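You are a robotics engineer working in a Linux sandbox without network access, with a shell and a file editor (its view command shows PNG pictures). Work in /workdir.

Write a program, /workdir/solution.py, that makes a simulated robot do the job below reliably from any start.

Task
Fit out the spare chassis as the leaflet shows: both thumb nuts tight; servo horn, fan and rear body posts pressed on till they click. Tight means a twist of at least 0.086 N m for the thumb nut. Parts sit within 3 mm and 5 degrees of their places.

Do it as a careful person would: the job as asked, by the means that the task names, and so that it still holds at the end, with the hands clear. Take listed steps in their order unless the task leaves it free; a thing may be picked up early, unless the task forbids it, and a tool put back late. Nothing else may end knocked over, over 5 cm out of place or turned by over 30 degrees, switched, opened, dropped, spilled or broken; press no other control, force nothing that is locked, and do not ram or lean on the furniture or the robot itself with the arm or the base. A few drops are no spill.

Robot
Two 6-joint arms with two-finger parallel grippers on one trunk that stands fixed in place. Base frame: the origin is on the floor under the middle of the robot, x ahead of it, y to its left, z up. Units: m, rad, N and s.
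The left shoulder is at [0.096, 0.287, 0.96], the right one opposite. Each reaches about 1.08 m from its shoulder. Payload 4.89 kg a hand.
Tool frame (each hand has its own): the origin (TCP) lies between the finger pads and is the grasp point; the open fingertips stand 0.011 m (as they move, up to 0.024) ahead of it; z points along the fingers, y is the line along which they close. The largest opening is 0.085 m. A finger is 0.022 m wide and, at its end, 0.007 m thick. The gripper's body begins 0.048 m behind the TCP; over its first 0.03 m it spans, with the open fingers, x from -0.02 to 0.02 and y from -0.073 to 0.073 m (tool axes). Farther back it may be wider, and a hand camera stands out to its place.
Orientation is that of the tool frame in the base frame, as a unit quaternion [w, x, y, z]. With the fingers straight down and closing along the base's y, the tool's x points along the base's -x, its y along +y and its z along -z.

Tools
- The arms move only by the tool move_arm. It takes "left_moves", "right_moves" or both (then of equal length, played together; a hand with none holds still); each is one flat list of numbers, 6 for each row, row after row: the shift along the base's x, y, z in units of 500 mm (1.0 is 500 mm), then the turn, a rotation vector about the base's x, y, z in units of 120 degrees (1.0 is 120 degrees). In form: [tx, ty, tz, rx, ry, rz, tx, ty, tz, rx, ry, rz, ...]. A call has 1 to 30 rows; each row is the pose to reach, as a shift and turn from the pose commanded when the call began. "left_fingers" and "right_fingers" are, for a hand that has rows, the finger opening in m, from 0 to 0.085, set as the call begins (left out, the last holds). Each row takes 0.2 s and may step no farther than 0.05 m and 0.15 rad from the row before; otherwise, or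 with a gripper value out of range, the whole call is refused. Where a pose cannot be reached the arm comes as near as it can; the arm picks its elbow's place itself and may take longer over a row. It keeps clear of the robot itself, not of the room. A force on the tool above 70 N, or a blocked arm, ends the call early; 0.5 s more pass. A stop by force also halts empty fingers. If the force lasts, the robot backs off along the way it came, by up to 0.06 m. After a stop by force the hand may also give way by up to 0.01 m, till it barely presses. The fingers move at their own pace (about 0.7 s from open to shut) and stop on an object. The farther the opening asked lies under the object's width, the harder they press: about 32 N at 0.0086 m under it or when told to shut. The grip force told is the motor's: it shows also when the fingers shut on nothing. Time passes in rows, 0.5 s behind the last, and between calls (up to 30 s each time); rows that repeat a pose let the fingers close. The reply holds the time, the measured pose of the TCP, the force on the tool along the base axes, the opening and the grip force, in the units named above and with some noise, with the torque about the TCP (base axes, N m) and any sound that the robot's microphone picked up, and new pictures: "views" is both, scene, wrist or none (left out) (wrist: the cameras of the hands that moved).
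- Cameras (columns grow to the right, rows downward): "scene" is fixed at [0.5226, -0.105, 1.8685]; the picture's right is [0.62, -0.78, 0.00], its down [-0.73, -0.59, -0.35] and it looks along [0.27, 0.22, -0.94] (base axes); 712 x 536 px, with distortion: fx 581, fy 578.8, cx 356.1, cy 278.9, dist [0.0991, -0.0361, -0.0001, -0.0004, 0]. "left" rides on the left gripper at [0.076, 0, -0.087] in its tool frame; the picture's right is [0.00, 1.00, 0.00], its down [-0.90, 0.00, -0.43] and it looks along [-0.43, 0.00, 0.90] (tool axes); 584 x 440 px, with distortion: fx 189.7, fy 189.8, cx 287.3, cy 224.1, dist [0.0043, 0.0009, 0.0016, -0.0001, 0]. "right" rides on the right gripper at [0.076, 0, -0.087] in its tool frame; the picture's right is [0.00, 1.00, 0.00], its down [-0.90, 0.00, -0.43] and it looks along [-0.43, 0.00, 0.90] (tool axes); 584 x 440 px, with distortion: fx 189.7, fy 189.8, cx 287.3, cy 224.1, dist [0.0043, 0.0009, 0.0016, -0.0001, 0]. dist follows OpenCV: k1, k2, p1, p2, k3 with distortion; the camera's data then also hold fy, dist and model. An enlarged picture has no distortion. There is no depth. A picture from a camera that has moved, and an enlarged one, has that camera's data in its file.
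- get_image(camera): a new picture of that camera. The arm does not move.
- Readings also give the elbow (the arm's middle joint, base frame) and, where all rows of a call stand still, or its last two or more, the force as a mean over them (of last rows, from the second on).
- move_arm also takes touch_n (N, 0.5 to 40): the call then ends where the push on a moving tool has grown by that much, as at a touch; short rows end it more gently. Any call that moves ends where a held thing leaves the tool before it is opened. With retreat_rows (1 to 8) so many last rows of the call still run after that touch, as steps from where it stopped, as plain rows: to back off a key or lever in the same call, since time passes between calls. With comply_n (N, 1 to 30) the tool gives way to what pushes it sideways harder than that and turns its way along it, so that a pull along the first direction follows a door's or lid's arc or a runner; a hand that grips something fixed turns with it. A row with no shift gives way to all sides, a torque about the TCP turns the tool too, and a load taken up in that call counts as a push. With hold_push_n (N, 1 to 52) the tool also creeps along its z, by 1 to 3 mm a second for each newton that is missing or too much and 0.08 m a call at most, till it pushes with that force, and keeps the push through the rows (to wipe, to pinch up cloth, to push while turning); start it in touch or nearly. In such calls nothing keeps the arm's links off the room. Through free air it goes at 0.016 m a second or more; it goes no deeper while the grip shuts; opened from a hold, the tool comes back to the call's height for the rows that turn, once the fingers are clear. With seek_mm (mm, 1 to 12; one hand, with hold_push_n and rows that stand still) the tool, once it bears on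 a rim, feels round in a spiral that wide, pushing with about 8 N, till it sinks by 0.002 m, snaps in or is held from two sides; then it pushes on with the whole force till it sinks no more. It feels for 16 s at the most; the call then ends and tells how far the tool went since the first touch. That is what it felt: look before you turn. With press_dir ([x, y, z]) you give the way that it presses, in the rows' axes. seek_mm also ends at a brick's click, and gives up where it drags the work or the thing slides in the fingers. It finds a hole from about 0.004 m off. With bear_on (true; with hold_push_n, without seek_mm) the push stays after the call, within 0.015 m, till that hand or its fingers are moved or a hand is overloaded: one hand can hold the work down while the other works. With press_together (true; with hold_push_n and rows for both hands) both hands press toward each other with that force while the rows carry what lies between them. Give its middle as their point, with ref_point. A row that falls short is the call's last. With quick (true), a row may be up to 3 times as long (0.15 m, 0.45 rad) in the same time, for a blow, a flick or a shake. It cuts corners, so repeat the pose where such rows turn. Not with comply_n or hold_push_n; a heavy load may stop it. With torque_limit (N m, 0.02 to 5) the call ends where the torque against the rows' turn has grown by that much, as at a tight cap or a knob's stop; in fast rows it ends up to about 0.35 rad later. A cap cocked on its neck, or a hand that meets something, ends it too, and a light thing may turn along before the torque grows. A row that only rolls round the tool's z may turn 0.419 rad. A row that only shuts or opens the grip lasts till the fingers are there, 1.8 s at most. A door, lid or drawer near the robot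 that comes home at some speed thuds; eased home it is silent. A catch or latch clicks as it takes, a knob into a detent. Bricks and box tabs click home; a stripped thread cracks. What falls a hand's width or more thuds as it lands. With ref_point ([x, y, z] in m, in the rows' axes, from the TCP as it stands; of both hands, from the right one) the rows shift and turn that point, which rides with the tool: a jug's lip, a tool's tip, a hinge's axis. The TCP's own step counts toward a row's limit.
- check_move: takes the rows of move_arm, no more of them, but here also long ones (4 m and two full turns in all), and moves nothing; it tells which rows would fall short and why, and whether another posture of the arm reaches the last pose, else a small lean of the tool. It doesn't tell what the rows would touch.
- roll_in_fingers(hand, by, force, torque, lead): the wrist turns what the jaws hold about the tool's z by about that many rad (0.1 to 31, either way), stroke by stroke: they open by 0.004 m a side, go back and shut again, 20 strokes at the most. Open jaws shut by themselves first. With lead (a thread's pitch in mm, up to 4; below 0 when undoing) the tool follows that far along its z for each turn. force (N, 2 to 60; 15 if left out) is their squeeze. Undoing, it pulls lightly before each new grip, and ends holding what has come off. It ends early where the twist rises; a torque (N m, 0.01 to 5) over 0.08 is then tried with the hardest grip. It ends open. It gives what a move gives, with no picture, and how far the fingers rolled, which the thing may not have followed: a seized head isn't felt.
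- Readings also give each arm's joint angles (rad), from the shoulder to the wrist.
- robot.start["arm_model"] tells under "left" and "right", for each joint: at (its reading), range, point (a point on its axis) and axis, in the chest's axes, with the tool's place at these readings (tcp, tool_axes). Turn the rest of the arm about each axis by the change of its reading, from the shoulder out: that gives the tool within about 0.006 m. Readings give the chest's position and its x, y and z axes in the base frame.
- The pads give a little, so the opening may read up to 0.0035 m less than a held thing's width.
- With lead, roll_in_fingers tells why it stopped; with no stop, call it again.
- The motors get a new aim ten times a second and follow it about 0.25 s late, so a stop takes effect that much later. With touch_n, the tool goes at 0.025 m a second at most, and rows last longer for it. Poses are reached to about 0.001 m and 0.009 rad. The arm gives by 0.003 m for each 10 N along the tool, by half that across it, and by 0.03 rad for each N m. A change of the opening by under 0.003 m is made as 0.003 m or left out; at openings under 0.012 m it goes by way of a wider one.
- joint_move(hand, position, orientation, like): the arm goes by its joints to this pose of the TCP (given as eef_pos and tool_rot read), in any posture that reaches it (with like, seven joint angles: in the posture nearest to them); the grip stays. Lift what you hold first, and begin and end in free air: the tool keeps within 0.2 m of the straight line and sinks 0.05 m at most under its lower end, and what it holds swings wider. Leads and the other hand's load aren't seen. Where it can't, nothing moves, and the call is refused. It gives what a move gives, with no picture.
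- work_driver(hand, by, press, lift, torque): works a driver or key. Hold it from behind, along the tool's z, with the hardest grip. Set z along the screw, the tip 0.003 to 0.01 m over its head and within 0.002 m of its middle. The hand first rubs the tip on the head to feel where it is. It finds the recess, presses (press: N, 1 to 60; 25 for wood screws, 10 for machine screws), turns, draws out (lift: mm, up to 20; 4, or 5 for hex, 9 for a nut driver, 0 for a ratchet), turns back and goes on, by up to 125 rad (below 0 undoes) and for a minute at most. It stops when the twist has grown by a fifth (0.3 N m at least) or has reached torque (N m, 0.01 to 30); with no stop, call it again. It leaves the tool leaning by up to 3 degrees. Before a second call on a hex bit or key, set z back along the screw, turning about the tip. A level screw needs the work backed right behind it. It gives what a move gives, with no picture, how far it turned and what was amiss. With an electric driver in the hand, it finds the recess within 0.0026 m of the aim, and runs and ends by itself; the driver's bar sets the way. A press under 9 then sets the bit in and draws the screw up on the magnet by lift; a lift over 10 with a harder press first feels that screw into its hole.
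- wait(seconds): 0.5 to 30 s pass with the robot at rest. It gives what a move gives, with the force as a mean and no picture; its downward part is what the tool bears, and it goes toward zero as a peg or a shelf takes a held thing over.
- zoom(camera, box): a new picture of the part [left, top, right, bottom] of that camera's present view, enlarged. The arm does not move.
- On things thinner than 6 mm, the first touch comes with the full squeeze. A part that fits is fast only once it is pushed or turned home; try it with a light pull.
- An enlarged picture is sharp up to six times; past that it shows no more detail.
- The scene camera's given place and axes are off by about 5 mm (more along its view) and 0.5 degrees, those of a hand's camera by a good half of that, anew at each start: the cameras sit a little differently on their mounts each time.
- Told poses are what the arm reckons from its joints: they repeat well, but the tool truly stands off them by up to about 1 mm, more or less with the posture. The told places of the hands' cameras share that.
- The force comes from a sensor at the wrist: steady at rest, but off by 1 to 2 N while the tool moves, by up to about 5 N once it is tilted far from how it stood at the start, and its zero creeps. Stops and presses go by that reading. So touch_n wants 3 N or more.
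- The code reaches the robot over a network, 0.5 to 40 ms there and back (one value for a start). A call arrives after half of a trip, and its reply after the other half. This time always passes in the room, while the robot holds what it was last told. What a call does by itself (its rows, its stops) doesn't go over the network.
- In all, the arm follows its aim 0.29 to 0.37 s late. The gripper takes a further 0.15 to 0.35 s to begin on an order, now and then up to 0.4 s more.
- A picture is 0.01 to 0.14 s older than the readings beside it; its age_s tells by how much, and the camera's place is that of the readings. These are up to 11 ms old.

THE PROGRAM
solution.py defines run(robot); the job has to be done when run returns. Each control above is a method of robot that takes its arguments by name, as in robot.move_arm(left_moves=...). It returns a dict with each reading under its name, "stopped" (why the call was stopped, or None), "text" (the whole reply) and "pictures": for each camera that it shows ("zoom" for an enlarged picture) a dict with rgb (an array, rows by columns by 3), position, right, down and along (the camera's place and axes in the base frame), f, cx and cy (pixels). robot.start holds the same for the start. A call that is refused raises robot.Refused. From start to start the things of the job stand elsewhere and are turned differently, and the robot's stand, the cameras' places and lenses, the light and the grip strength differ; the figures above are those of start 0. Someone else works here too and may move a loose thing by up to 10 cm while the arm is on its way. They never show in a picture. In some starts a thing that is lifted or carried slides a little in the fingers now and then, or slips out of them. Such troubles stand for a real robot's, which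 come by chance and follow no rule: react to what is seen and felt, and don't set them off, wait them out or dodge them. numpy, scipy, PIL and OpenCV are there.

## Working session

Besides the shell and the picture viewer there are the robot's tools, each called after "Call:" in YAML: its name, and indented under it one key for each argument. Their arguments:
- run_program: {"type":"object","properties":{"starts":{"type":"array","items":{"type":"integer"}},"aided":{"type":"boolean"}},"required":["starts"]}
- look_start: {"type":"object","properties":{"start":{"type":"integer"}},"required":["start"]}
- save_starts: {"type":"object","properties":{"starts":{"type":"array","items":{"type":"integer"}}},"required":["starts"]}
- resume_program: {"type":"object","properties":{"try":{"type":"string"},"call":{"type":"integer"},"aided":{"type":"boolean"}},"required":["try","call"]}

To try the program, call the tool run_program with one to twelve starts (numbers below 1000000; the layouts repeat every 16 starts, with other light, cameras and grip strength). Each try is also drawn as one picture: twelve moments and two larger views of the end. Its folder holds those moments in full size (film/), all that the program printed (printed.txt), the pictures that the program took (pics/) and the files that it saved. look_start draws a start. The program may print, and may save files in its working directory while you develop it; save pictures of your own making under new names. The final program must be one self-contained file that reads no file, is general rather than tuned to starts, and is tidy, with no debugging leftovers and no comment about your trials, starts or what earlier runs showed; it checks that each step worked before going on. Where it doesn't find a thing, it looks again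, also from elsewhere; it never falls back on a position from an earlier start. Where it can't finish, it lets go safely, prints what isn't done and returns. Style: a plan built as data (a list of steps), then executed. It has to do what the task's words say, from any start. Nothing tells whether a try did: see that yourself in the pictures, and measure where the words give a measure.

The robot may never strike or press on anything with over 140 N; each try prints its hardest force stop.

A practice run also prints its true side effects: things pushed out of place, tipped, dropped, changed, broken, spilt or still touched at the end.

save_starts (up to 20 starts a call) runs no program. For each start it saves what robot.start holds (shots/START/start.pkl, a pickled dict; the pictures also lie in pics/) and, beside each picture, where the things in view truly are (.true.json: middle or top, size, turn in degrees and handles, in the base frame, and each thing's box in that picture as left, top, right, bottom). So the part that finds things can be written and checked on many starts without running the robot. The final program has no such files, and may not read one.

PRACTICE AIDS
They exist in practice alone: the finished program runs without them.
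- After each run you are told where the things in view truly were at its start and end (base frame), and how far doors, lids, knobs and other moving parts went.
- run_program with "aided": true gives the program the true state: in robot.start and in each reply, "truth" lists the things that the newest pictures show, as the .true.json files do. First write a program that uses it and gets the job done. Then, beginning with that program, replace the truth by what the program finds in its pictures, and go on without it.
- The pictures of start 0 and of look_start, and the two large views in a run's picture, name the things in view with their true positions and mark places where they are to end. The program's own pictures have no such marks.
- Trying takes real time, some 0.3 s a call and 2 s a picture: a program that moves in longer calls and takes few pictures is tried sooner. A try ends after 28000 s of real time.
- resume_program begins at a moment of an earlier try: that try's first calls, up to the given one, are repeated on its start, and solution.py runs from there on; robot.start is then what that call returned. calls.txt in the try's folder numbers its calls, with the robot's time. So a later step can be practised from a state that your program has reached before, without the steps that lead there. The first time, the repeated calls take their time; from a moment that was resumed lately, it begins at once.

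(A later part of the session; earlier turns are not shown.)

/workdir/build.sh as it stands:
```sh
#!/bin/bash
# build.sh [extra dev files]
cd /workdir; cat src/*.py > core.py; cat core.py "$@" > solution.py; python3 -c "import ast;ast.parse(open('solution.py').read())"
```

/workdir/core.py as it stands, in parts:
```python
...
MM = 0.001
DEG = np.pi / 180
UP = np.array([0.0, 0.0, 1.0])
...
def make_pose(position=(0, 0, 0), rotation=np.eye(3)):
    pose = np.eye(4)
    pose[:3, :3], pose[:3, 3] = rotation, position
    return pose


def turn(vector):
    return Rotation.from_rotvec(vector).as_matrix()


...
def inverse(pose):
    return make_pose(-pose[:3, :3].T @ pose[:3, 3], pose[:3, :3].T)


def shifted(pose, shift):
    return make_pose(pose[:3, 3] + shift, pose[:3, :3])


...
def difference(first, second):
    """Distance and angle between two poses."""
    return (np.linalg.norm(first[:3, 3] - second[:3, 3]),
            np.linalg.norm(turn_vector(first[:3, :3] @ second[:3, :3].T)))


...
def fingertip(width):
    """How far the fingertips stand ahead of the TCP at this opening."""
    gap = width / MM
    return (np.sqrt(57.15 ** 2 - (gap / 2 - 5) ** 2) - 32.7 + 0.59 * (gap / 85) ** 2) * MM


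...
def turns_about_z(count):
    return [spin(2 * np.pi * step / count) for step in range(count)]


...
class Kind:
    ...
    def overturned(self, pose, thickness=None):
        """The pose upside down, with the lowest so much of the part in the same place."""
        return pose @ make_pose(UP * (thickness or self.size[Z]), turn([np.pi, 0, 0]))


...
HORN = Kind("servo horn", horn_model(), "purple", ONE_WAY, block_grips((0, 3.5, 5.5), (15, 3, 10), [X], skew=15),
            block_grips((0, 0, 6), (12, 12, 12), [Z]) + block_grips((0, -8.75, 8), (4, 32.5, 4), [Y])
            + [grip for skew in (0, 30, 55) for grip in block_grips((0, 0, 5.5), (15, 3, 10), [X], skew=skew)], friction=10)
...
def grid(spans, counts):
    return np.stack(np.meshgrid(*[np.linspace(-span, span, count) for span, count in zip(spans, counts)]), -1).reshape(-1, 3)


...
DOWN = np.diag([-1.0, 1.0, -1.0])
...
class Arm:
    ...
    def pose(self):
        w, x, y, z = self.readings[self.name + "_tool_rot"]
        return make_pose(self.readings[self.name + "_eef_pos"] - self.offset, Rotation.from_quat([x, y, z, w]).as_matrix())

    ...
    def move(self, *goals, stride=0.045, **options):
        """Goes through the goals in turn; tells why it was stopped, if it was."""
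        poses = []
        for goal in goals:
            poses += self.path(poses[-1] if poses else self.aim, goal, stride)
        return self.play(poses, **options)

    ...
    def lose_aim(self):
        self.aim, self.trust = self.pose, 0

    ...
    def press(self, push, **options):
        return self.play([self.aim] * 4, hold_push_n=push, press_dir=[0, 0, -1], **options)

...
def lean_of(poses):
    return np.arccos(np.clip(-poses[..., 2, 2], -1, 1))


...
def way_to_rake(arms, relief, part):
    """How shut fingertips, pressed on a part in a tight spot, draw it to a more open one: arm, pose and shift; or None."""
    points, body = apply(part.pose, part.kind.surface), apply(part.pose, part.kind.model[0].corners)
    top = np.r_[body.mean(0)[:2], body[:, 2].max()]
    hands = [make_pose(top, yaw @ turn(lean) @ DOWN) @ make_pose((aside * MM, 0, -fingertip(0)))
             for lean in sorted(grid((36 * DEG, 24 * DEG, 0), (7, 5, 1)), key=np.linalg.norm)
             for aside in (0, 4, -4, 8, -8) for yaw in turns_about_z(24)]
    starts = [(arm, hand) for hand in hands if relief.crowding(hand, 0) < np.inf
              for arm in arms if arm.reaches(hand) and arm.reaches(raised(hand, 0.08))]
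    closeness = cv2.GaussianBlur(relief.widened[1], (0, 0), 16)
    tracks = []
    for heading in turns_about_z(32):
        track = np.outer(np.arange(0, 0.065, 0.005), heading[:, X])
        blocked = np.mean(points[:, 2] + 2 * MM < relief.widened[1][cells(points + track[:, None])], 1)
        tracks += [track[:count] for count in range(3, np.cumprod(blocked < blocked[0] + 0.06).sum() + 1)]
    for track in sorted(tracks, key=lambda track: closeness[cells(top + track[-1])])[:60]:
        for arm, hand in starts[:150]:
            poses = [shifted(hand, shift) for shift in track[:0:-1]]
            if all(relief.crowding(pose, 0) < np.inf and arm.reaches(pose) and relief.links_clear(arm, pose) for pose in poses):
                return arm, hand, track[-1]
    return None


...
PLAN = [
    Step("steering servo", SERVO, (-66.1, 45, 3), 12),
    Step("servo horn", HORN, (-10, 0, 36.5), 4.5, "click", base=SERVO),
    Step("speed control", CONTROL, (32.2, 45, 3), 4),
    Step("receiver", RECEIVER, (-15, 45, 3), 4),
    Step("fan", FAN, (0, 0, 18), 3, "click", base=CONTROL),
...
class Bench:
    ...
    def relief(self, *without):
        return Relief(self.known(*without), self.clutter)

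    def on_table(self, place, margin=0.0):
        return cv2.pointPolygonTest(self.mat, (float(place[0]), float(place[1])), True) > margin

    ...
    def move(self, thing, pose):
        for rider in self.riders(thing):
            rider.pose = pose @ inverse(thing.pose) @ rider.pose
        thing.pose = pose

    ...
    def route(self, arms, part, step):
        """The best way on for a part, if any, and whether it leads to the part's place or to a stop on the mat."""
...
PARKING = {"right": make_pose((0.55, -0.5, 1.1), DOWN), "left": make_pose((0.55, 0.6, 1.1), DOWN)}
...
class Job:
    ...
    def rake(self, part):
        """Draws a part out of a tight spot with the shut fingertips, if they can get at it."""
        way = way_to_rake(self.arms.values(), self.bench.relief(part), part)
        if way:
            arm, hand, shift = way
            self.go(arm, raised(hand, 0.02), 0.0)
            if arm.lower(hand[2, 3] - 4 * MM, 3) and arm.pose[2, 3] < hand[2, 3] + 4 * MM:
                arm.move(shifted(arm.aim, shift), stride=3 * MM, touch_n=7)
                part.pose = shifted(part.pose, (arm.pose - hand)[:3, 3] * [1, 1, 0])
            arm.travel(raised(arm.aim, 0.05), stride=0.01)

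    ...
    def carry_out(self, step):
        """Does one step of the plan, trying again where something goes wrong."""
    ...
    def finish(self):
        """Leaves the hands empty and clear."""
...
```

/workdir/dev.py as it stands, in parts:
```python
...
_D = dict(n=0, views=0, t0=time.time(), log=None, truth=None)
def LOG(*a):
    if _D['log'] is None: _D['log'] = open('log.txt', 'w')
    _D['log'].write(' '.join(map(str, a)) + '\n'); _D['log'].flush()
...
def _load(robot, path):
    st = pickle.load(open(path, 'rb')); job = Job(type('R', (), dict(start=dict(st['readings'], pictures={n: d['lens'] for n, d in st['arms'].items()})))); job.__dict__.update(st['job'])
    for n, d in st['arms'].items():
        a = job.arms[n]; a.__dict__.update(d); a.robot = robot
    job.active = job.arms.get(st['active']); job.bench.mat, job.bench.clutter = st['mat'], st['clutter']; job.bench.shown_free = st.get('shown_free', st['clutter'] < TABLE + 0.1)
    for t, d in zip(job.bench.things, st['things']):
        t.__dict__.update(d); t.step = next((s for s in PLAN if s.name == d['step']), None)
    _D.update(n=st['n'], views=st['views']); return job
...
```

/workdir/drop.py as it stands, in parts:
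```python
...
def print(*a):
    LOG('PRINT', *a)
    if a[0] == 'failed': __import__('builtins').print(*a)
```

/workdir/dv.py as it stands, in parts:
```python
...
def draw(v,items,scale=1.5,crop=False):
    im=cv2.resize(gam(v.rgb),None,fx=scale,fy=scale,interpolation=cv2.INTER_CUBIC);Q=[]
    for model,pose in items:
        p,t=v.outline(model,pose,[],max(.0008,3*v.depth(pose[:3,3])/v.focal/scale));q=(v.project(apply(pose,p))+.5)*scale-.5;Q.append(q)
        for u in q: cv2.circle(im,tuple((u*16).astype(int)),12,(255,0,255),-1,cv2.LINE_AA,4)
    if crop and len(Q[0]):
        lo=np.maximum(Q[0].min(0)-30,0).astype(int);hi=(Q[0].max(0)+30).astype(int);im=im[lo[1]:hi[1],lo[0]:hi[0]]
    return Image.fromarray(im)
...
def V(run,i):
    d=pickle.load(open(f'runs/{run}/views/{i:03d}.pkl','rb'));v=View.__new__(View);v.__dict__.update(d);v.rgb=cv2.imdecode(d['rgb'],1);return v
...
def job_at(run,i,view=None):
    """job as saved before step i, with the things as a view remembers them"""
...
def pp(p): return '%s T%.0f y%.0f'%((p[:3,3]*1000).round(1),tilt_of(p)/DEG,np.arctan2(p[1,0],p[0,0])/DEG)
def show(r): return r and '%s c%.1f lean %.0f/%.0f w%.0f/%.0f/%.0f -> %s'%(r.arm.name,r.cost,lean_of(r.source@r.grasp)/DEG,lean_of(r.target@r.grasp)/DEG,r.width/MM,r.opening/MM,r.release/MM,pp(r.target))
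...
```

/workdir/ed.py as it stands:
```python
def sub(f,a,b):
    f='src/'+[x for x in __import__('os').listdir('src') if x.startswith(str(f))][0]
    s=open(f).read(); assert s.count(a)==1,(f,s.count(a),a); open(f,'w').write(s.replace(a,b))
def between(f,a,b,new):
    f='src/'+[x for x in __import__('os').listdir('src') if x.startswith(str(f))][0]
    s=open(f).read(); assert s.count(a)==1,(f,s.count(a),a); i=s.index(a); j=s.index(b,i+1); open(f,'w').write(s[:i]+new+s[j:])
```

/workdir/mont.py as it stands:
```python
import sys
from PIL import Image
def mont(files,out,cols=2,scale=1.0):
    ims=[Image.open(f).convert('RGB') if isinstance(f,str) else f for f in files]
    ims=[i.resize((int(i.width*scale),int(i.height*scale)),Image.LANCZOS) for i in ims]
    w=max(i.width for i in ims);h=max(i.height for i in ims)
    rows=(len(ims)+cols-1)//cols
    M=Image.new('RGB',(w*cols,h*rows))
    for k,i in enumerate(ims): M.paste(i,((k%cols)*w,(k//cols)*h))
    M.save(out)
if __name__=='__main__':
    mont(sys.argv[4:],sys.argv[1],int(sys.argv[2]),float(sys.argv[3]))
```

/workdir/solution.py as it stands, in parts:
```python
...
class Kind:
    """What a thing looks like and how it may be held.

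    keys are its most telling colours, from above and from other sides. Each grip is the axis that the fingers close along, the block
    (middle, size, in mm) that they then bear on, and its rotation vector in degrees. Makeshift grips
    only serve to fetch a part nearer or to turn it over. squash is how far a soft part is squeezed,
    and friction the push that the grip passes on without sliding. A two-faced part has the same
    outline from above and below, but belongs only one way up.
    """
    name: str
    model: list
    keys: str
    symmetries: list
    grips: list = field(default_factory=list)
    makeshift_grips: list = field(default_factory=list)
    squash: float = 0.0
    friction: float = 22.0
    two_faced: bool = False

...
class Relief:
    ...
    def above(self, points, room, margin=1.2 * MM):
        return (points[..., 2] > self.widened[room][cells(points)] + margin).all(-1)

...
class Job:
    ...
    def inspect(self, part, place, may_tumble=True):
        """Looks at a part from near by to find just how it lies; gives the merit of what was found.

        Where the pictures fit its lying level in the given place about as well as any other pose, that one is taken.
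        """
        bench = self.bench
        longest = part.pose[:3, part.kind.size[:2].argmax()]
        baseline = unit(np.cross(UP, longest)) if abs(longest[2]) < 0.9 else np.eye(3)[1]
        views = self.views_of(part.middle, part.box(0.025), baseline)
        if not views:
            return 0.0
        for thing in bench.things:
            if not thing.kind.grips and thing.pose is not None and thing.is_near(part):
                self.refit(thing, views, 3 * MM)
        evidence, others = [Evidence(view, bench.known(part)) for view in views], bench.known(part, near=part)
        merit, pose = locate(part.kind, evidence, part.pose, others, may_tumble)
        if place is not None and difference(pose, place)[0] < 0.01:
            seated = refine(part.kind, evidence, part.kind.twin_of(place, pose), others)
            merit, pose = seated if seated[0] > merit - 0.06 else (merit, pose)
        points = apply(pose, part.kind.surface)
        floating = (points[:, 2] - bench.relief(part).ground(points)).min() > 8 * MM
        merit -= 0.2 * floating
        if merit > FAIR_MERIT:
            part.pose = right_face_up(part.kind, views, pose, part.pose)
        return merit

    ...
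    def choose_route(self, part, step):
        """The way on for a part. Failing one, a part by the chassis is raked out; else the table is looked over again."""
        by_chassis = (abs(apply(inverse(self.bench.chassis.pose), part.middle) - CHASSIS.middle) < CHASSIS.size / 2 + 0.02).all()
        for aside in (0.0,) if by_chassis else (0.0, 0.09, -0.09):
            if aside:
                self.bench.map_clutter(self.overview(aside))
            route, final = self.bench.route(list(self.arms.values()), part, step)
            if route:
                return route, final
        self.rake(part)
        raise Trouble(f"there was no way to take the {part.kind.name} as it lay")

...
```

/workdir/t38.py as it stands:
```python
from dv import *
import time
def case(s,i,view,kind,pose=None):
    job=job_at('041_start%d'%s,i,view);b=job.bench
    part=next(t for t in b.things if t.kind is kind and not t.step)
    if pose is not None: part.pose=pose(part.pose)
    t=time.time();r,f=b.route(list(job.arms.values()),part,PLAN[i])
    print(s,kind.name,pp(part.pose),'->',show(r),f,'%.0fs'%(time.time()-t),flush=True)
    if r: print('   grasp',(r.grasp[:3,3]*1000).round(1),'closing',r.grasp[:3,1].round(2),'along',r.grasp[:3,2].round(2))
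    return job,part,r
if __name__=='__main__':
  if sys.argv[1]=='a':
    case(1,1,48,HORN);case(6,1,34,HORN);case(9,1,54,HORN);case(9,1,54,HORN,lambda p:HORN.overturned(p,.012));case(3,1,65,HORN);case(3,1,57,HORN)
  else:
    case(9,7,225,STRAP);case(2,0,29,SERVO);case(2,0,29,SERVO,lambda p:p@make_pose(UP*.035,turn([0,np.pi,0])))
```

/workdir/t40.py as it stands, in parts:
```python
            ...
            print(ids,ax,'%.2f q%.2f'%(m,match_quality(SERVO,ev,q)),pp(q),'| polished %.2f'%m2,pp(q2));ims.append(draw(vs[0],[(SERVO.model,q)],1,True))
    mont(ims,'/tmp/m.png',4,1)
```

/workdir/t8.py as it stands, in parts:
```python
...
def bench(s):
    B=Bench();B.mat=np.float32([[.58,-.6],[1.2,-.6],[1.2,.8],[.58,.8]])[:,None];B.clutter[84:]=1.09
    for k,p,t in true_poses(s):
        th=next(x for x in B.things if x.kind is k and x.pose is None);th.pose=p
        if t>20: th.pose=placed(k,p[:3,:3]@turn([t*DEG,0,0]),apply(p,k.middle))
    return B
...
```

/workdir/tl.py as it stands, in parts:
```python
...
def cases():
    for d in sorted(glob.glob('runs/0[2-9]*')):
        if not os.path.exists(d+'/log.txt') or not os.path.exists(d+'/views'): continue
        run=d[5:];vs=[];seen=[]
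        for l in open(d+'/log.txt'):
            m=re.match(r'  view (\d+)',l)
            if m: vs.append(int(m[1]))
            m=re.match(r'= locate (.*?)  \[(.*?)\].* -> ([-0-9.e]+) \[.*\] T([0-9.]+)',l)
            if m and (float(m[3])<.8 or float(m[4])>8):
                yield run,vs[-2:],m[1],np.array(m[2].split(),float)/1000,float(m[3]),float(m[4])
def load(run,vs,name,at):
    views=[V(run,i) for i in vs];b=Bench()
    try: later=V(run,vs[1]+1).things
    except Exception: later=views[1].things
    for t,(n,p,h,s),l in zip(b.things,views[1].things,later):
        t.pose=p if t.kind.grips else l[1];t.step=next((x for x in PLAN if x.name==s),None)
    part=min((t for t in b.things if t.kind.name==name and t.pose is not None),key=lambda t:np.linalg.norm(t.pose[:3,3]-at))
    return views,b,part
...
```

Call:
run_program:
  starts: [1,2,6,9]
  aided: true

```text
start 1: the program ran to its end; ended at 819 s after 416 calls; force stops 0; side effects: none; picture: runs/042_start1/film.png
truly, at the start (base frame, m): spare chassis middle [0.736, 0.267, 0.776], turned 104.0 degrees; saddle pack middle [0.949, 0.092, 0.751], turned 32.0 degrees; saddle pack middle [0.797, -0.157, 0.751], turned -15.0 degrees; battery strap middle [0.662, -0.054, 0.749], turned 44.0 degrees; steering servo middle [0.676, 0.579, 0.76], turned -140.0 degrees; radio receiver middle [0.958, 0.484, 0.748], turned -137.0 degrees; speed control middle [0.914, 0.327, 0.75], turned 127.0 degrees; foam bumper middle [0.856, 0.633, 0.751], turned -79.0 degrees; bumper plate middle [0.971, 0.541, 0.746], turned -172.0 degrees; thumb nut middle [0.756, -0.001, 0.751], turned -88.0 degrees; body post middle [0.842, -0.02, 0.779], turned -90.0 degrees; thumb nut middle [0.806, -0.001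, 0.751], turned -72.0 degrees; body post middle [0.886, -0.02, 0.779], turned -90.0 degrees; servo horn middle [0.745, 0.51, 0.761], turned -90.0 degrees; cooling fan middle [0.969, 0.219, 0.746], turned -171.0 degrees
truly, at the end (base frame, m): spare chassis middle [0.736, 0.267, 0.776], turned 104.0 degrees; saddle pack middle [0.949, 0.092, 0.751], turned 32.0 degrees; saddle pack middle [0.797, -0.157, 0.751], turned -15.0 degrees; battery strap middle [0.778, 0.294, 0.771], turned -76.0 degrees; steering servo middle [0.705, 0.207, 0.763], turned 104.0 degrees; radio receiver middle [0.958, 0.484, 0.748], turned -137.0 degrees; speed control middle [0.681, 0.303, 0.753], turned 104.0 degrees; foam bumper middle [0.856, 0.633, 0.751], turned -79.0 degrees; bumper plate middle [0.971, 0.541, 0.746], turned -172.0 degrees; thumb nut middle [0.756, -0.001, 0.751], turned -88.0 degrees; body post middle [0.842, -0.02, 0.779], turned -90.0 degrees; thumb nut middle [0.806, -0.001, 0.751], turned -72.0 degrees; body post middle [0.886, -0.02, 0.779], turned -90.0 degrees; servo horn middle [0.716, 0.199, 0.785], turned 103.0 degrees; cooling fan middle [0.969, 0.219, 0.746], turned -171.0 degrees
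failed [] real 1265 cpu 318 robot 819 calls 416

start 2: the program ran to its end; ended at 778 s after 353 calls; force stops 0; side effects: none; picture: runs/042_start2/film.png
truly, at the start (base frame, m): spare chassis middle [0.705, 0.163, 0.776], turned 90.0 degrees; saddle pack middle [0.766, -0.258, 0.751], turned 101.0 degrees; saddle pack middle [0.876, 0.071, 0.751], turned -90.0 degrees; battery strap middle [0.82, -0.081, 0.762], turned 0.0 degrees; steering servo middle [0.65, 0.502, 0.76], turned -133.0 degrees; radio receiver middle [0.948, -0.014, 0.748], turned 29.0 degrees; speed control middle [0.971, -0.081, 0.75], turned -8.0 degrees; foam bumper middle [0.86, 0.564, 0.751], turned -37.0 degrees; bumper plate middle [0.921, 0.347, 0.746], turned -66.0 degrees; thumb nut middle [0.767, -0.129, 0.751], turned -89.0 degrees; body post middle [0.842, -0.12, 0.779], turned -90.0 degrees; thumb nut middle [0.798, -0.12, 0.76], turned -90.0 degrees; body post middle [0.886, -0.12, 0.779], turned -90.0 degrees; servo horn middle [0.745, 0.41, 0.761], turned -90.0 degrees; cooling fan middle [0.974, -0.265, 0.746], turned -174.0 degrees
truly, at the end (base frame, m): spare chassis middle [0.705, 0.163, 0.776], turned 90.0 degrees; saddle pack middle [0.766, -0.258, 0.751], turned 101.0 degrees; saddle pack middle [0.876, 0.071, 0.751], turned -90.0 degrees; battery strap middle [0.752, 0.18, 0.771], turned -90.0 degrees; steering servo middle [0.66, 0.113, 0.763], turned 90.0 degrees; radio receiver middle [0.949, -0.014, 0.748], turned 29.0 degrees; speed control middle [0.66, 0.212, 0.753], turned 90.0 degrees; foam bumper middle [0.86, 0.564, 0.751], turned -37.0 degrees; bumper plate middle [0.921, 0.347, 0.746], turned -66.0 degrees;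 thumb nut middle [0.767, -0.129, 0.751], turned -89.0 degrees; body post middle [0.842, -0.12, 0.779], turned -90.0 degrees; thumb nut middle [0.798, -0.12, 0.76], turned -90.0 degrees; body post middle [0.886, -0.12, 0.779], turned -90.0 degrees; servo horn middle [0.669, 0.103, 0.785], turned 91.0 degrees; cooling fan middle [0.974, -0.265, 0.746], turned -174.0 degrees
failed [] real 1199 cpu 335 robot 778 calls 353

start 6: the program ran to its end; ended at 747 s after 371 calls; force stops 0; side effects: none; picture: runs/042_start6/film.png
truly, at the start (base frame, m): spare chassis middle [0.665, 0.255, 0.776], turned -81.0 degrees; saddle pack middle [0.891, -0.097, 0.751], turned 157.0 degrees; saddle pack middle [0.659, -0.052, 0.751], turned -43.0 degrees; battery strap middle [0.96, -0.196, 0.746], turned -154.0 degrees; steering servo middle [0.975, 0.479, 0.76], turned -141.0 degrees; radio receiver middle [0.855, 0.343, 0.748], turned 80.0 degrees; speed control middle [0.888, 0.283, 0.75], turned -118.0 degrees; foam bumper middle [0.939, 0.694, 0.751], turned -23.0 degrees; bumper plate middle [0.941, 0.395, 0.746], turned 159.0 degrees; thumb nut middle [0.754, -0.02, 0.76], turned -90.0 degrees; body post middle [0.842, -0.02, 0.779], turned -90.0 degrees; thumb nut middle [0.787, 0.012, 0.751], turned -92.0 degrees; body post middle [0.886, -0.02, 0.779], turned -90.0 degrees; servo horn middle [0.745, 0.51, 0.761], turned -90.0 degrees; cooling fan middle [1.024, -0.001, 0.746], turned -99.0 degrees
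truly, at the end (base frame, m): spare chassis middle [0.665, 0.255, 0.776], turned -81.0 degrees; saddle pack middle [0.891, -0.097, 0.751], turned 157.0 degrees; saddle pack middle [0.659, -0.052, 0.751], turned -43.0 degrees; battery strap middle [0.622, 0.232, 0.771], turned -81.0 degrees; steering servo middle [0.702, 0.311, 0.763], turned -81.0 degrees; radio receiver middle [0.855, 0.343, 0.748], turned 80.0 degrees; speed control middle [0.717, 0.214, 0.753], turned 99.0 degrees; foam bumper middle [0.939, 0.694, 0.751], turned -23.0 degrees; bumper plate middle [0.941, 0.395, 0.746], turned 159.0 degrees; thumb nut middle [0.754, -0.02, 0.76], turned -90.0 degrees; body post middle [0.842, -0.02, 0.779], turned -90.0 degrees; thumb nut middle [0.787, 0.012, 0.751], turned -92.0 degrees; body post middle [0.886, -0.02, 0.779], turned -90.0 degrees; servo horn middle [0.692, 0.32, 0.785], turned -83.0 degrees; cooling fan middle [1.024, -0.001, 0.746], turned -99.0 degrees
failed [] real 1149 cpu 320 robot 747 calls 371

start 9: the program ran to its end; ended at 1075 s after 477 calls; force stops 0; side effects: none; picture: runs/042_start9/film.png
truly, at the start (base frame, m): spare chassis middle [0.811, 0.178, 0.776], turned -92.0 degrees; saddle pack middle [0.82, -0.293, 0.751], turned -58.0 degrees; saddle pack middle [1.046, -0.15, 0.751], turned -47.0 degrees; battery strap middle [0.791, -0.04, 0.748], turned 167.0 degrees; steering servo middle [0.675, 0.503, 0.76], turned 62.0 degrees; radio receiver middle [0.968, 0.159, 0.748], turned -95.0 degrees; speed control middle [0.954, 0.261, 0.75], turned 154.0 degrees; foam bumper middle [0.971, 0.496, 0.751], turned -95.0 degrees; bumper plate middle [0.951, 0.368, 0.746], turned -108.0 degrees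; thumb nut middle [0.754, -0.12, 0.76], turned -90.0 degrees; body post middle [0.842, -0.12, 0.779], turned -90.0 degrees; thumb nut middle [0.798, -0.12, 0.76], turned -90.0 degrees; body post middle [0.886, -0.12, 0.779], turned -90.0 degrees; servo horn middle [0.745, 0.41, 0.761], turned -90.0 degrees; cooling fan middle [0.961, 0.027, 0.746], turned 134.0 degrees
truly, at the end (base frame, m): spare chassis middle [0.811, 0.178, 0.776], turned -92.0 degrees; saddle pack middle [0.82, -0.293, 0.751], turned -58.0 degrees; saddle pack middle [1.046, -0.15, 0.751], turned -47.0 degrees; battery strap middle [0.765, 0.164, 0.771], turned 88.0 degrees; steering servo middle [0.858, 0.227, 0.763], turned -92.0 degrees; radio receiver middle [0.968, 0.159, 0.748], turned -95.0 degrees; speed control middle [0.855, 0.128, 0.753], turned -92.0 degrees; foam bumper middle [0.971, 0.496, 0.751], turned -95.0 degrees; bumper plate middle [0.951, 0.368, 0.746], turned -108.0 degrees; thumb nut middle [0.754, -0.12, 0.76], turned -90.0 degrees; body post middle [0.842, -0.12, 0.779], turned -90.0 degrees; thumb nut middle [0.798, -0.12, 0.76], turned -90.0 degrees; body post middle [0.886, -0.12, 0.779], turned -90.0 degrees; servo horn middle [0.804, 0.197, 0.748], turned -8.0 degrees; cooling fan middle [0.961, 0.027, 0.746], turned 134.0 degrees
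failed [1] real 1755 cpu 509 robot 1075 calls 477
```

```bash
cd /workdir; for s in 1 2 6 9; do echo "== $s"; grep -E "^(PRINT|RESULT|> rake)" runs/042_start$s/log.txt | cut -c1-130 | sed 's/PRINT At the //' | grep -v "slipped in the fingers" | uniq -c; done; awk '/carry_out  servo horn/{f=1} /RESULT servo horn/{f=0} f' runs/042_start9/log.txt | awk '/DROP/{f=1} f' | grep -E "^(DROP|= locate|= route|  view|> rake)" | cut -c1-150 | awk '/^  view/{printf "v%s ",$2;next}{print}' | head -14; grep -A7 "^> rake" runs/042_start[126]/log.txt | cut -c1-190 | sed 's/runs.042_//;s/log.txt//' | head -30
```

```text
== 1
      1 RESULT steering servo ok 84s
      1 RESULT servo horn ok 96s
      1 RESULT speed control ok 18s
      1 RESULT battery strap ok 62s
      1 PRINT failed [] real 1265 cpu 318 robot 819 calls 416
== 2
      1 RESULT steering servo ok 171s
      1 RESULT servo horn ok 60s
      1 RESULT speed control ok 32s
      1 RESULT battery strap ok 19s
      1 PRINT failed [] real 1199 cpu 335 robot 778 calls 353
== 6
      1 RESULT steering servo ok 87s
      1 RESULT servo horn ok 12s
      1 RESULT speed control ok 20s
      1 battery strap: the fingers met something on the way to the battery strap.
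      1 RESULT battery strap ok 142s
      1 PRINT failed [] real 1149 cpu 320 robot 747 calls 371
== 9
      1 steering servo: the left arm did not arrive (stopped in row 25 (left hand): the held thing left the tool; the command
      1 RESULT steering servo ok 157s
      1 > rake  servo horn
      1 servo horn: there was no way to take the servo horn as it lay.
      1 > rake  servo horn
      1 servo horn: there was no way to take the servo horn as it lay.
      1 > rake  servo horn
      1 servo horn: there was no way to take the servo horn as it lay.
      1 > rake  servo horn
      1 servo horn: there was no way to take the servo horn as it lay.
      1 > rake  servo horn
      1 servo horn: there was no way to take the servo horn as it lay.
      1 > rake  servo horn
      1 servo horn: there was no way to take the servo horn as it lay.
      1 RESULT servo horn FAIL 108s
      1 speed control: the left arm did not arrive (stopped in row 19 (left hand): the held thing left the tool; the commande
      1 RESULT speed control ok 67s
      1 > rake  battery strap
      1 battery strap: there was no way to take the battery strap as it lay.
      1 RESULT battery strap ok 117s
      1 PRINT failed [1] real 1755 cpu 509 robot 1075 calls 477
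DROP servo horn [844.5 259.8 825.9] T0.1 y-91.5
v54 v55 = locate servo horn  [859.9 235.7 779.2] T0.2 y-92.0  True -> 0.142 [854.5 217.8 742.6] T16.4 y-170.0 [9s]
v56 v57 v58 v59 = locate servo horn  [807.8 186.6 753.7] T117.0 y-31.1  True -> 0.833 [804.3 187.3 753.4] T176.7 y-6.5 [8s]
= route   servo horn servo horn -> None False [6s]
> rake  servo horn
v60 v61 = locate servo horn  [804.3 187.3 753.4] T176.7 y-6.5  True -> 0.845 [804.1 187.4 754.7] T176.6 y-6.9 [7s]
= route   servo horn servo horn -> None False 
> rake  servo horn
v62 v63 = locate servo horn  [804.1 187.4 754.7] T176.6 y-6.9  True -> 0.864 [804.1 187.3 754.4] T176.7 y-6.8 
= route   servo horn servo horn -> None False 
> rake  servo horn
v64 v65 = locate servo horn  [804.1 187.3 754.4] T176.7 y-6.8  True -> 0.85 [804.  187.4 754.5] T176.3 y-6.6 [6s]
= route   servo horn servo horn -> None False 
> rake  servo horn
```

```bash
cd /workdir && grep -B4 -A20 "^> rake  battery strap" runs/042_start9/log.txt | cut -c1-170 | grep -v "^! "; grep -B12 "held thing left" runs/042_start9/log.txt | grep -E "^(DROP|= route|  #.*left the tool|> set_down|> line_up)" | cut -c1-150
```

```text
= locate battery strap  [683.2 129.9 747.1] T52.1 y-105.0  True -> 0.805 [719.3  98.5 747.9] T142.4 y72.5 [12s]
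= inspect  battery strap [765.7 163.1 766.1] T0.0 y-91.7 -> 0.805 [13s]
> choose_route  battery strap battery strap
= route   battery strap battery strap -> None False 
> rake  battery strap
  #419 936s move 15 -> [ 550.2  600.1 1100.5] L0 F[ 0.4 -0.4 -0.2] Mz0.01 w85.1 g0  
  #420 941s move 19 finge=0.0 -> [720.   98.5 798.1] L0 F[-1.  -1.4  0.4] Mz0.05 w0.0 g22  
  #421 944s move 9 touch=3 -> [720.   98.4 776.3] L0 F[-0.5  0.4  1.7] Mz0.05 w0.0 g16 TOUCH 
  #422 949s move 21 touch=7 -> [670.1 131.3 776.1] L0 F[-0.6 -0.5  0.3] Mz0.04 w0.0 g22  
  #423 951s move 6 -> [669.8 131.6 826.2] L0 F[-0.9 -0.8  0.2] Mz0.02 w0.0 g23  
PRINT At the battery strap: there was no way to take the battery strap as it lay.
> recover  battery strap
  #424 952s move 2 finge=0.004 -> [669.8 131.6 826.3] L0 F[-1.  -0.2  0.2] Mz0.02 w3.8 g0  
> mount  battery strap battery strap
> find  battery strap [765.7 162.7 766.6] T0.0 y-91.6
> inspect  battery strap [765.7 162.7 766.6] T0.0 y-91.6
  #425 957s move 18 -> [ 549.3 -500.1 1100.2] L0 F[-1.4  0.1  0.1] Mz0.03 w3.8 g0  
  #426 960s move 14 finge=0.085 -> [634.6 142.  843.6] L0 F[-0.6 -1.  -0.3] Mz0.01 w85.1 g0  
  view 109 zoom 2.7
  #429 963s move 5 finge=0.085 -> [720.6 114.  843.9] L0 F[-0.1 -0.8 -0.9] Mz0.00 w85.1 g0  
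  view 110 zoom 2.2
  fit refit chassis share 0.65 d[ 0.18  0.06 -0.06] r[-0.01 -0.   -0.01] -> [812.4 161.5 740.5] T0.0 y-91.6
= locate battery strap  [669.4 131.5 747.9] T142.4 y72.5  True -> 0.807 [716.9  99.5 752.3] T178.2 y-105.8 [12s]
> line_up  left steering servo steering servo [0. 0. 0.] T0.0 y0.0
  #155 373s move 25 -> [853.1 225.8 866.5] L0 F[ 0.  -0.5 -0.2] Mz0.00 w0.0 g22 stopped in row 25 (left hand): the held thing left the tool; the comma
> line_up  left speed control speed control [0. 0. 0.] T0.0 y0.0
  #324 716s move 25 -> [798. 135. 855.] L0 F[-0.7 -1.   0.3] Mz0.00 w16.0 g0 stopped in row 19 (left hand): the held thing left the tool; the commande
```

```bash
cd /workdir && export OMP_NUM_THREADS=1 && python3 - <<'E'
from dv import *
import re
L=open('runs/042_start9/log.txt').read();i=L.index('> rake  battery strap')
a=int(re.findall(r'view (\d+)',L[:i])[-1])
mont([draw(V('042_start9',k),[],1) for k in (58,59,a,a+1)],'/tmp/m.png',4,.7)
E
```

```text
(no output)
```

View /tmp/m.png

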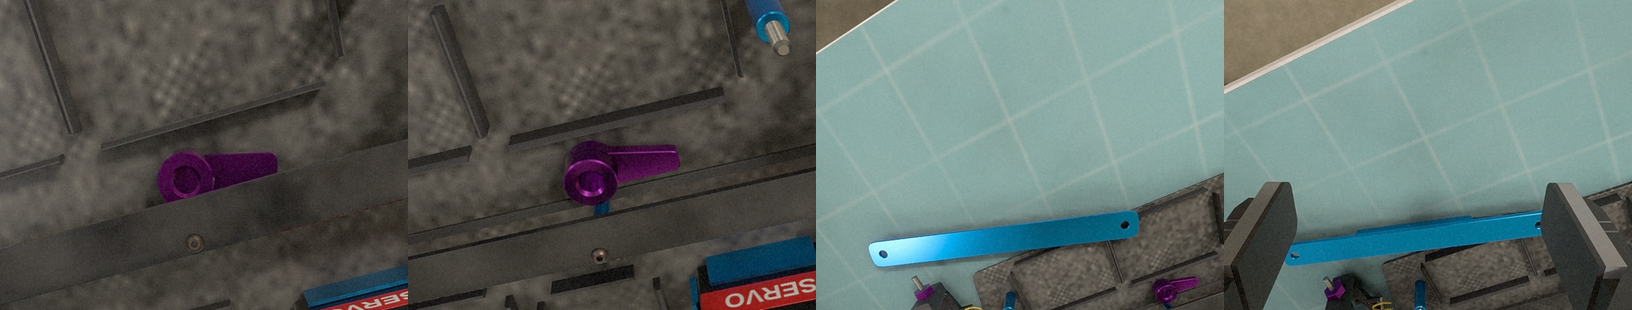

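```bash
cd /workdir && export OMP_NUM_THREADS=1 && python3 - <<'E'
from ed import *
sub('50','''    hands = [make_pose(top, yaw @ turn(lean) @ DOWN) @ make_pose((aside * MM, 0, -fingertip(0)))
             for lean in sorted(grid((36 * DEG, 24 * DEG, 0), (7, 5, 1)), key=np.linalg.norm)
             for aside in (0, 4, -4, 8, -8) for yaw in turns_about_z(24)]
''','''    hands = [make_pose(top, yaw @ turn(lean) @ DOWN) @ make_pose(aside - UP * fingertip(0))
             for lean in sorted(grid((36 * DEG, 24 * DEG, 0), (5, 3, 1)), key=np.linalg.norm)
             for aside in sorted(grid((8 * MM, 9 * MM, 0), (5, 5, 1)), key=np.linalg.norm)[:13] for yaw in turns_about_z(24)]
''')
sub('70','''                arm.move(shifted(arm.aim, shift), stride=3 * MM, touch_n=7)
''','''                arm.press(4)
                arm.move(shifted(arm.aim, shift), stride=3 * MM, touch_n=7)
''')
E
./build.sh; cat > t43.py <<'E'
import sys;a=sys.argv[1];sys.argv[1:]=[]
from t38 import *
def rk(run,i,view,kind,pose=None):
    job=job_at(run,i,view);b=job.bench;C=inverse(b.chassis.pose);arms=list(job.arms.values())
    part=next(t for t in b.things if t.kind is kind and not t.step)
    if pose is not None: part.pose=pose(part.pose)
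    for _ in range(3):
        t=time.time();w=way_to_rake(arms,b.relief(part),part)
        print(run,pp(C@part.pose),w and (w[0].name,'lean %.0f'%(lean_of(w[1])/DEG),(C[:3,:3]@w[2]*1000).round()),'%.0fs'%(time.time()-t),flush=True)
        if not w: break
        part.pose=shifted(part.pose,w[2]);t=time.time();r,f=b.route(arms,part,PLAN[i]);print('    ',show(r),f,'%.0fs'%(time.time()-t))
        if r: break
if a=='a': rk('042_start9',1,62,HORN);rk('041_start1',1,48,HORN)
else: rk('041_start6',1,34,HORN);rk('041_start9',1,54,HORN,lambda p:HORN.overturned(p,.012))
E
python3 t43.py a > /tmp/a.txt 2>&1 & python3 t43.py b > /tmp/b.txt 2>&1; wait; cat /tmp/a.txt /tmp/b.txt; for r in "042_start9 59" "041_start1 47" "041_start6 33"; do set -- $r; grep -B1 "view $2 zoom" runs/$1/log.txt | head -1 | cut -c1-100; python3 -c "
import pickle;print(pickle.load(open('runs/$1/views/0$2.pkl','rb'))['call'])"; done; sed -n '214,219p' runs/042_start9/calls.txt | cut -c1-100
```

```text
042_start9 [-25.8  -9.   14. ] T177 y85 None 6s
041_start1 [ 78.2 -24.3   5.1] T20 y116 ('left', 'lean 0', array([-44., -41.,  -0.])) 5s
     left c2.0 lean 20/0 w15/27/23 -> [706.7 198.1 779.4] T0 y103 True 2s
041_start6 [-73.1  18.2  10.3] T91 y177 ('left', 'lean 0', array([55.,  2., -0.])) 6s
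     None False 14s
041_start6 [-18.1  20.5  10.2] T91 y177 ('left', 'lean 0', array([21., 56., -0.])) 4s
     left c3.8 lean 40/38 w32/44/40 -> [780.2 310.1 741.8] T15 y-165 False 1s
041_start9 [-92.5  27.8  14.3] T170 y19 None 4s
  #220 496s move 5 finge=0.085 -> [764.5 207.2 848.8] L0 F[-0.2  0.3  0.5] Mz0.00 w85.1 g0  
222
  #180 395s move 5 finge=0.085 -> [789.  359.8 846.2] L0 F[-0.3  0.3 -0.4] Mz0.00 w85.2 g0  
182
  #124 206s move 4 finge=0.085 -> [704.3 274.8 887.8] L0 F[ 0.   0.6 -0.2] Mz-0.01 w85.1 g0  
126
214 471.4 s move_arm
215 472.4 s wait
216 472.4 s zoom
217 492.9 s move_arm
218 493.9 s wait
219 493.9 s zoom
```

```bash
cd /workdir && export OMP_NUM_THREADS=1 && python3 - <<'E'
from ed import *
sub('50','''sorted(grid((8 * MM, 9 * MM, 0), (5, 5, 1)), key=np.linalg.norm)[:13]''','''sorted(grid((11 * MM, 5 * MM, 0), (7, 3, 1)), key=np.linalg.norm)''')
E
./build.sh; python3 t43.py a > /tmp/a.txt 2>&1 & python3 t43.py b > /tmp/b.txt 2>&1; wait; cat /tmp/a.txt /tmp/b.txt
cat > res.py <<'E'

LEAST_SHARES = LEAST_SHARES[:6]
SRC, VIEW = '042_start9', 62
def run(robot):
    job = _D['job'] = _load(robot, '/workdir/runs/%s/states/1.pkl' % SRC)
    job.readings.update(robot.start)
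    for t, (n, p, h, s) in zip(job.bench.things, pickle.load(open('/workdir/runs/%s/views/%03d.pkl' % (SRC, VIEW), 'rb'))['things']): t.pose = p
    for a in job.arms.values():
        a.lose_aim()
        if difference(a.aim, PARKING[a.name])[0] > .05: job.active = a
    try: job.carry_out(PLAN[1])
    except Exception: LOG(traceback.format_exc()); print(traceback.format_exc()[-150:])
    job.finish(); print('done')
E
./build.sh dev.py res.py
```

```text
042_start9 [-25.8  -9.   14. ] T177 y85 ('left', 'lean 0', array([  2., -60.,   0.])) 7s
     left c3.0 lean 54/40 w15/27/23 -> [680. 210. 765.] T90 y90 False 14s
041_start1 [ 78.2 -24.3   5.1] T20 y116 ('left', 'lean 0', array([-44., -41.,  -0.])) 9s
     left c2.0 lean 20/0 w15/27/23 -> [706.7 198.1 779.4] T0 y103 True 0s
041_start6 [-73.1  18.2  10.3] T91 y177 ('left', 'lean 0', array([55.,  2., -0.])) 10s
     None False 18s
041_start6 [-18.1  20.5  10.2] T91 y177 ('left', 'lean 0', array([21., 56., -0.])) 8s
     left c3.8 lean 40/38 w32/44/40 -> [780.2 310.1 741.8] T15 y-165 False 1s
041_start9 [-92.5  27.8  14.3] T170 y19 None 6s
```

Call:
resume_program:
  try: "042_start9"
  call: 222
  aided: true

```text
start 9: the program ran to its end; ended at 778 s after 96 calls; force stops 0; side effects: none; picture: runs/043_start9/film.png
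truly, at the start (base frame, m): spare chassis middle [0.811, 0.178, 0.776], turned -92.0 degrees; saddle pack middle [0.82, -0.293, 0.751], turned -58.0 degrees; saddle pack middle [1.046, -0.15, 0.751], turned -47.0 degrees; battery strap middle [0.791, -0.04, 0.748], turned 167.0 degrees; steering servo middle [0.675, 0.503, 0.76], turned 62.0 degrees; radio receiver middle [0.968, 0.159, 0.748], turned -95.0 degrees; speed control middle [0.954, 0.261, 0.75], turned 154.0 degrees; foam bumper middle [0.971, 0.496, 0.751], turned -95.0 degrees; bumper plate middle [0.951, 0.368, 0.746], turned -108.0 degrees; thumb nut middle [0.754, -0.12, 0.76], turned -90.0 degrees; body post middle [0.842, -0.12, 0.779], turned -90.0 degrees; thumb nut middle [0.798, -0.12, 0.76], turned -90.0 degrees; body post middle [0.886, -0.12, 0.779], turned -90.0 degrees; servo horn middle [0.745, 0.41, 0.761], turned -90.0 degrees; cooling fan middle [0.961, 0.027, 0.746], turned 134.0 degrees
truly, at the end (base frame, m): spare chassis middle [0.811, 0.178, 0.776], turned -92.0 degrees; saddle pack middle [0.82, -0.293, 0.751], turned -58.0 degrees; saddle pack middle [1.046, -0.15, 0.751], turned -47.0 degrees; battery strap middle [0.791, -0.04, 0.748], turned 167.0 degrees; steering servo middle [0.858, 0.227, 0.763], turned -92.0 degrees; radio receiver middle [0.968, 0.159, 0.748], turned -95.0 degrees; speed control middle [0.954, 0.261, 0.75], turned 154.0 degrees; foam bumper middle [0.971, 0.496, 0.751], turned -95.0 degrees; bumper plate middle [0.951, 0.368, 0.746], turned -108.0 degrees; thumb nut middle [0.754, -0.12, 0.76], turned -90.0 degrees; body post middle [0.842, -0.12, 0.779], turned -90.0 degrees; thumb nut middle [0.798, -0.12, 0.76], turned -90.0 degrees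; body post middle [0.886, -0.12, 0.779], turned -90.0 degrees; servo horn middle [0.797, 0.198, 0.748], turned 1.0 degrees; cooling fan middle [0.961, 0.027, 0.746], turned 134.0 degrees
At the servo horn: there was no way to take the servo horn as it lay.
At the servo horn: there was no way to take the servo horn as it lay.
At the servo horn: there was no way to take the servo horn as it lay.
At the servo horn: there was no way to take the servo horn as it lay.
At the servo horn: there was no way to take the servo horn as it lay.
At the servo horn: there was no way to take the servo horn as it lay.
olution.py", line 2191, in carry_out
    raise Trouble(f"the {step.name} could not be fitted")
<run_path>.Trouble: the servo horn could not be fitted

done
```

```bash
cd /workdir; grep -E "^(= locate|= route|> rake|  #.*(touch|hold_))" runs/043_start9/log.txt | cut -c1-150 | head -24; python3 - <<'E'
from dv import *
import os
n=sorted(int(f[:3]) for f in os.listdir('runs/043_start9/views'))
mont([draw(V('043_start9',k),[],1) for k in (n[1],n[3],n[5],n[-1])],'/tmp/m.png',4,.7)
E
```

```text
= locate servo horn  [804.1 187.4 754.7] T176.6 y-6.9  True -> 0.816 [804.3 187.5 754. ] T177.7 y-7.5 [9s]
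= route   servo horn servo horn -> None False [9s]
> rake  servo horn
  #192 536s move 9 touch=3 -> [793.4 187.1 777.8] L0 F[-0.1 -0.7  0.6] Mz0.00 w0.0 g22 TOUCH 
  #193 538s move 4 hold_=4 -> [793.4 187.1 777.8] L0 F[-1.3 -0.1  4.3] Mz-0.01 w0.0 g17  
  #194 543s move 21 touch=7 -> [733.8 187.2 776.2] L0 F[-0.4 -0.6 -0.4] Mz0.01 w0.0 g22  
= locate servo horn  [744.6 187.2 754. ] T177.7 y-7.5  True -> -0.293 [756.5 218.  747. ] T83.2 y166.6 [8s]
= locate servo horn  [801.3 186.3 740. ] T0.0 y-175.6  True -> 0.87 [798.6 188.  754.1] T177.9 y-8.0 [7s]
= route   servo horn servo horn -> None False [2s]
> rake  servo horn
  #216 600s move 9 touch=3 -> [791.7 186.  778.3] L0 F[ 0.  -0.3  1.1] Mz0.01 w0.0 g17 TOUCH 
  #217 601s move 4 hold_=4 -> [791.7 186.  778.2] L0 F[-1.   0.   4.4] Mz0.00 w0.0 g17  
  #218 603s move 20 touch=7 -> [782.9 186.3 776.8] L0 F[ 0.2 -0.4 -0.1] Mz0.00 w0.0 g22 TOUCH 
= locate servo horn  [789.8 188.3 754.1] T177.9 y-8.0  True -> 0.873 [801.1 188.4 754.4] T175.2 y-1.9 
= route   servo horn servo horn -> None False [2s]
> rake  servo horn
  #228 636s move 9 touch=3 -> [793.4 191.2 777.8] L0 F[-0.1 -0.8  0.8] Mz0.02 w0.0 g21 TOUCH 
  #229 638s move 4 hold_=4 -> [793.4 191.2 777.8] L0 F[-1.1 -0.3  4.5] Mz0.01 w0.0 g22  
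  #230 642s move 20 touch=7 -> [732.8 191.2 776.1] L0 F[ 0.2 -0.9  0.2] Mz0.01 w0.0 g22  
= locate servo horn  [740.8 188.2 754.4] T175.2 y-1.9  True -> -0.0402 [786.4 195.7 801.5] T84.5 y-77.7 [8s]
= locate servo horn  [800.7 186.4 740. ] T0.0 y-173.8  True -> 0.859 [798.6 188.2 754.4] T178.0 y-3.0 [8s]
= route   servo horn servo horn -> None False 
> rake  servo horn
  #252 705s move 8 touch=3 -> [791.8 185.9 778.1] L0 F[-0.2  0.2  0.8] Mz0.02 w0.0 g17 TOUCH 
```

View /tmp/m.png

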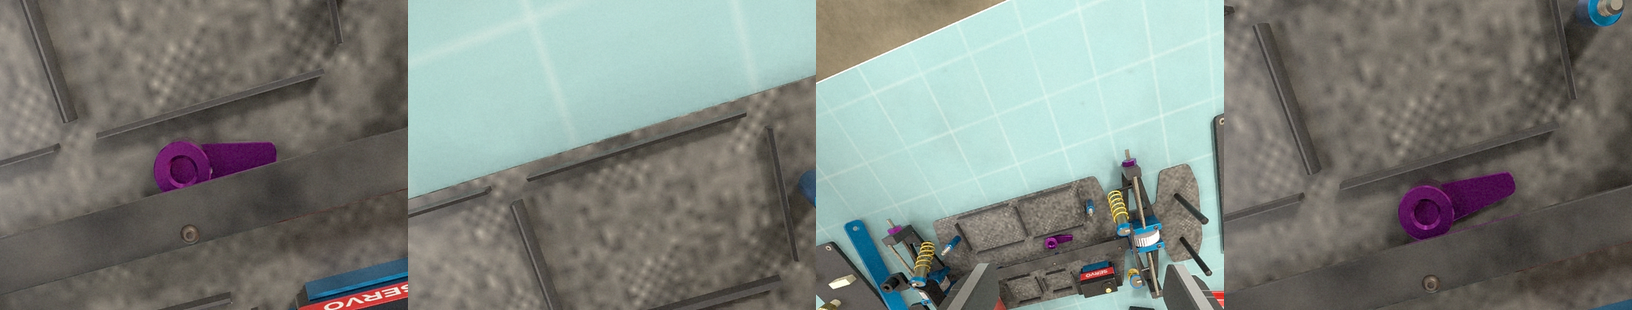

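```bash
cd /workdir && export OMP_NUM_THREADS=1 && python3 - <<'E'
from ed import *
sub('70','''        if way:
            arm, hand, shift = way''','''        if way and self.bench.on_table(part.middle + way[2], 0.03):
            arm, hand, shift = way''')
E
./build.sh && cmp core.py solution.py; python3 -m pyflakes solution.py 2>&1 | head; awk 'length>132{print FILENAME": "FNR": "length}' solution.py; grep -n -E "open\(|pickle|LOG|truth|TODO|import " solution.py; grep -n "#" solution.py | grep -v -e "-----"; grep -n "\.key\b" solution.py; python3 -c "import solution; print('ok')"; mkdir -p old/src_10 && cp src/* old/src_10/ && cp solution.py old/solution_044.py
```

```text
python3.13: No module named pyflakes
solution.py: 339: 133
7:from dataclasses import dataclass, field
8:from functools import cached_property, lru_cache
10:import cv2
11:import numpy as np
12:from scipy.spatial import ConvexHull
13:from scipy.spatial.transform import Rotation
187:# A part's origin is under its middle. The chassis has x to the rear and y to the motor's side.
437:# Ranges of log brightness, log red over green and log blue over green, with the mat at MAT_RGB.
666:        if deck.any():  # on the carbon, black and steel tell only by being darker and lighter
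1101:SIDE_ROOM = ((1, 2.0), (2, 0.8), (3, 0.3), (5, 0.0))  # millimetres left beside the fingers, and their cost
1614:LEAST_SHARES = np.linspace(0.5, 0.2, 12).clip(0.35)  # how much of an outline has to show, at each attempt of a step
2012:            arm.move(raised(arm.aim, 2 * MM))  # or the opening fingertips would slip down over a flat part's edges
ok
```

```bash
cd /workdir && export OMP_NUM_THREADS=1 && python3 - <<'E'
from ed import *
between('20','''    keys are its most telling colours''','''    """
    name: str''','''    keys names its most telling colours, the first as seen from above. Each grip is the axis that the
    fingers close along, the block (middle, size, in mm) that they then bear on, and its rotation vector
    in degrees. Makeshift grips only serve to fetch a part nearer or to turn it over. squash is how far
    a soft part is squeezed, and friction the push that the grip passes on without sliding. A two-faced
    part has the same outline from above and below, but belongs only one way up.
''')
sub('70','''        Where the pictures fit its lying level in the given place about as well as any other pose, that one is taken.
''','''        Where the pictures fit its lying level in the given place about as well as any other pose, that one is taken.
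        A pose with nothing under it is distrusted.
''')
sub('70','''"""The way on for a part. Failing one, a part by the chassis is raked out; else the table is looked over again."""''',
'''"""The way on for a part; where none shows, even after another look over the table, the part is raked out."""''')
E
./build.sh; awk 'length>132{print FNR": "length}' solution.py; head -6 solution.py; diff old/solution_038.py solution.py | grep -c '^>' ; python3 - <<'E'
import ast,re
s=open('/workdir/solution.py').read();t=ast.parse(s)
names=[n.name for n in ast.walk(t) if isinstance(n,(ast.FunctionDef,ast.ClassDef))]+[x.id for n in t.body if isinstance(n,ast.Assign) for tt in n.targets for x in ast.walk(tt) if isinstance(x,ast.Name)]
print('unused',[n for n in names if len(re.findall(r'\b%s\b'%n,s))<2])
E
python3 -c "import solution; print('ok')"; cp src/* old/src_10/; cp solution.py old/solution_044.py
```

```text
"""Fits out the spare chassis as its leaflet shows.

Things are found by matching solid models to the pictures of the hand cameras. Each step of
PLAN picks one part, carries it to its place on the chassis, seats it and checks the result.
Models are written in millimetres; everything else is in metres, radians and newtons.
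"""
117
unused ['UPPER_ARM', 'FOREARM']
ok
```

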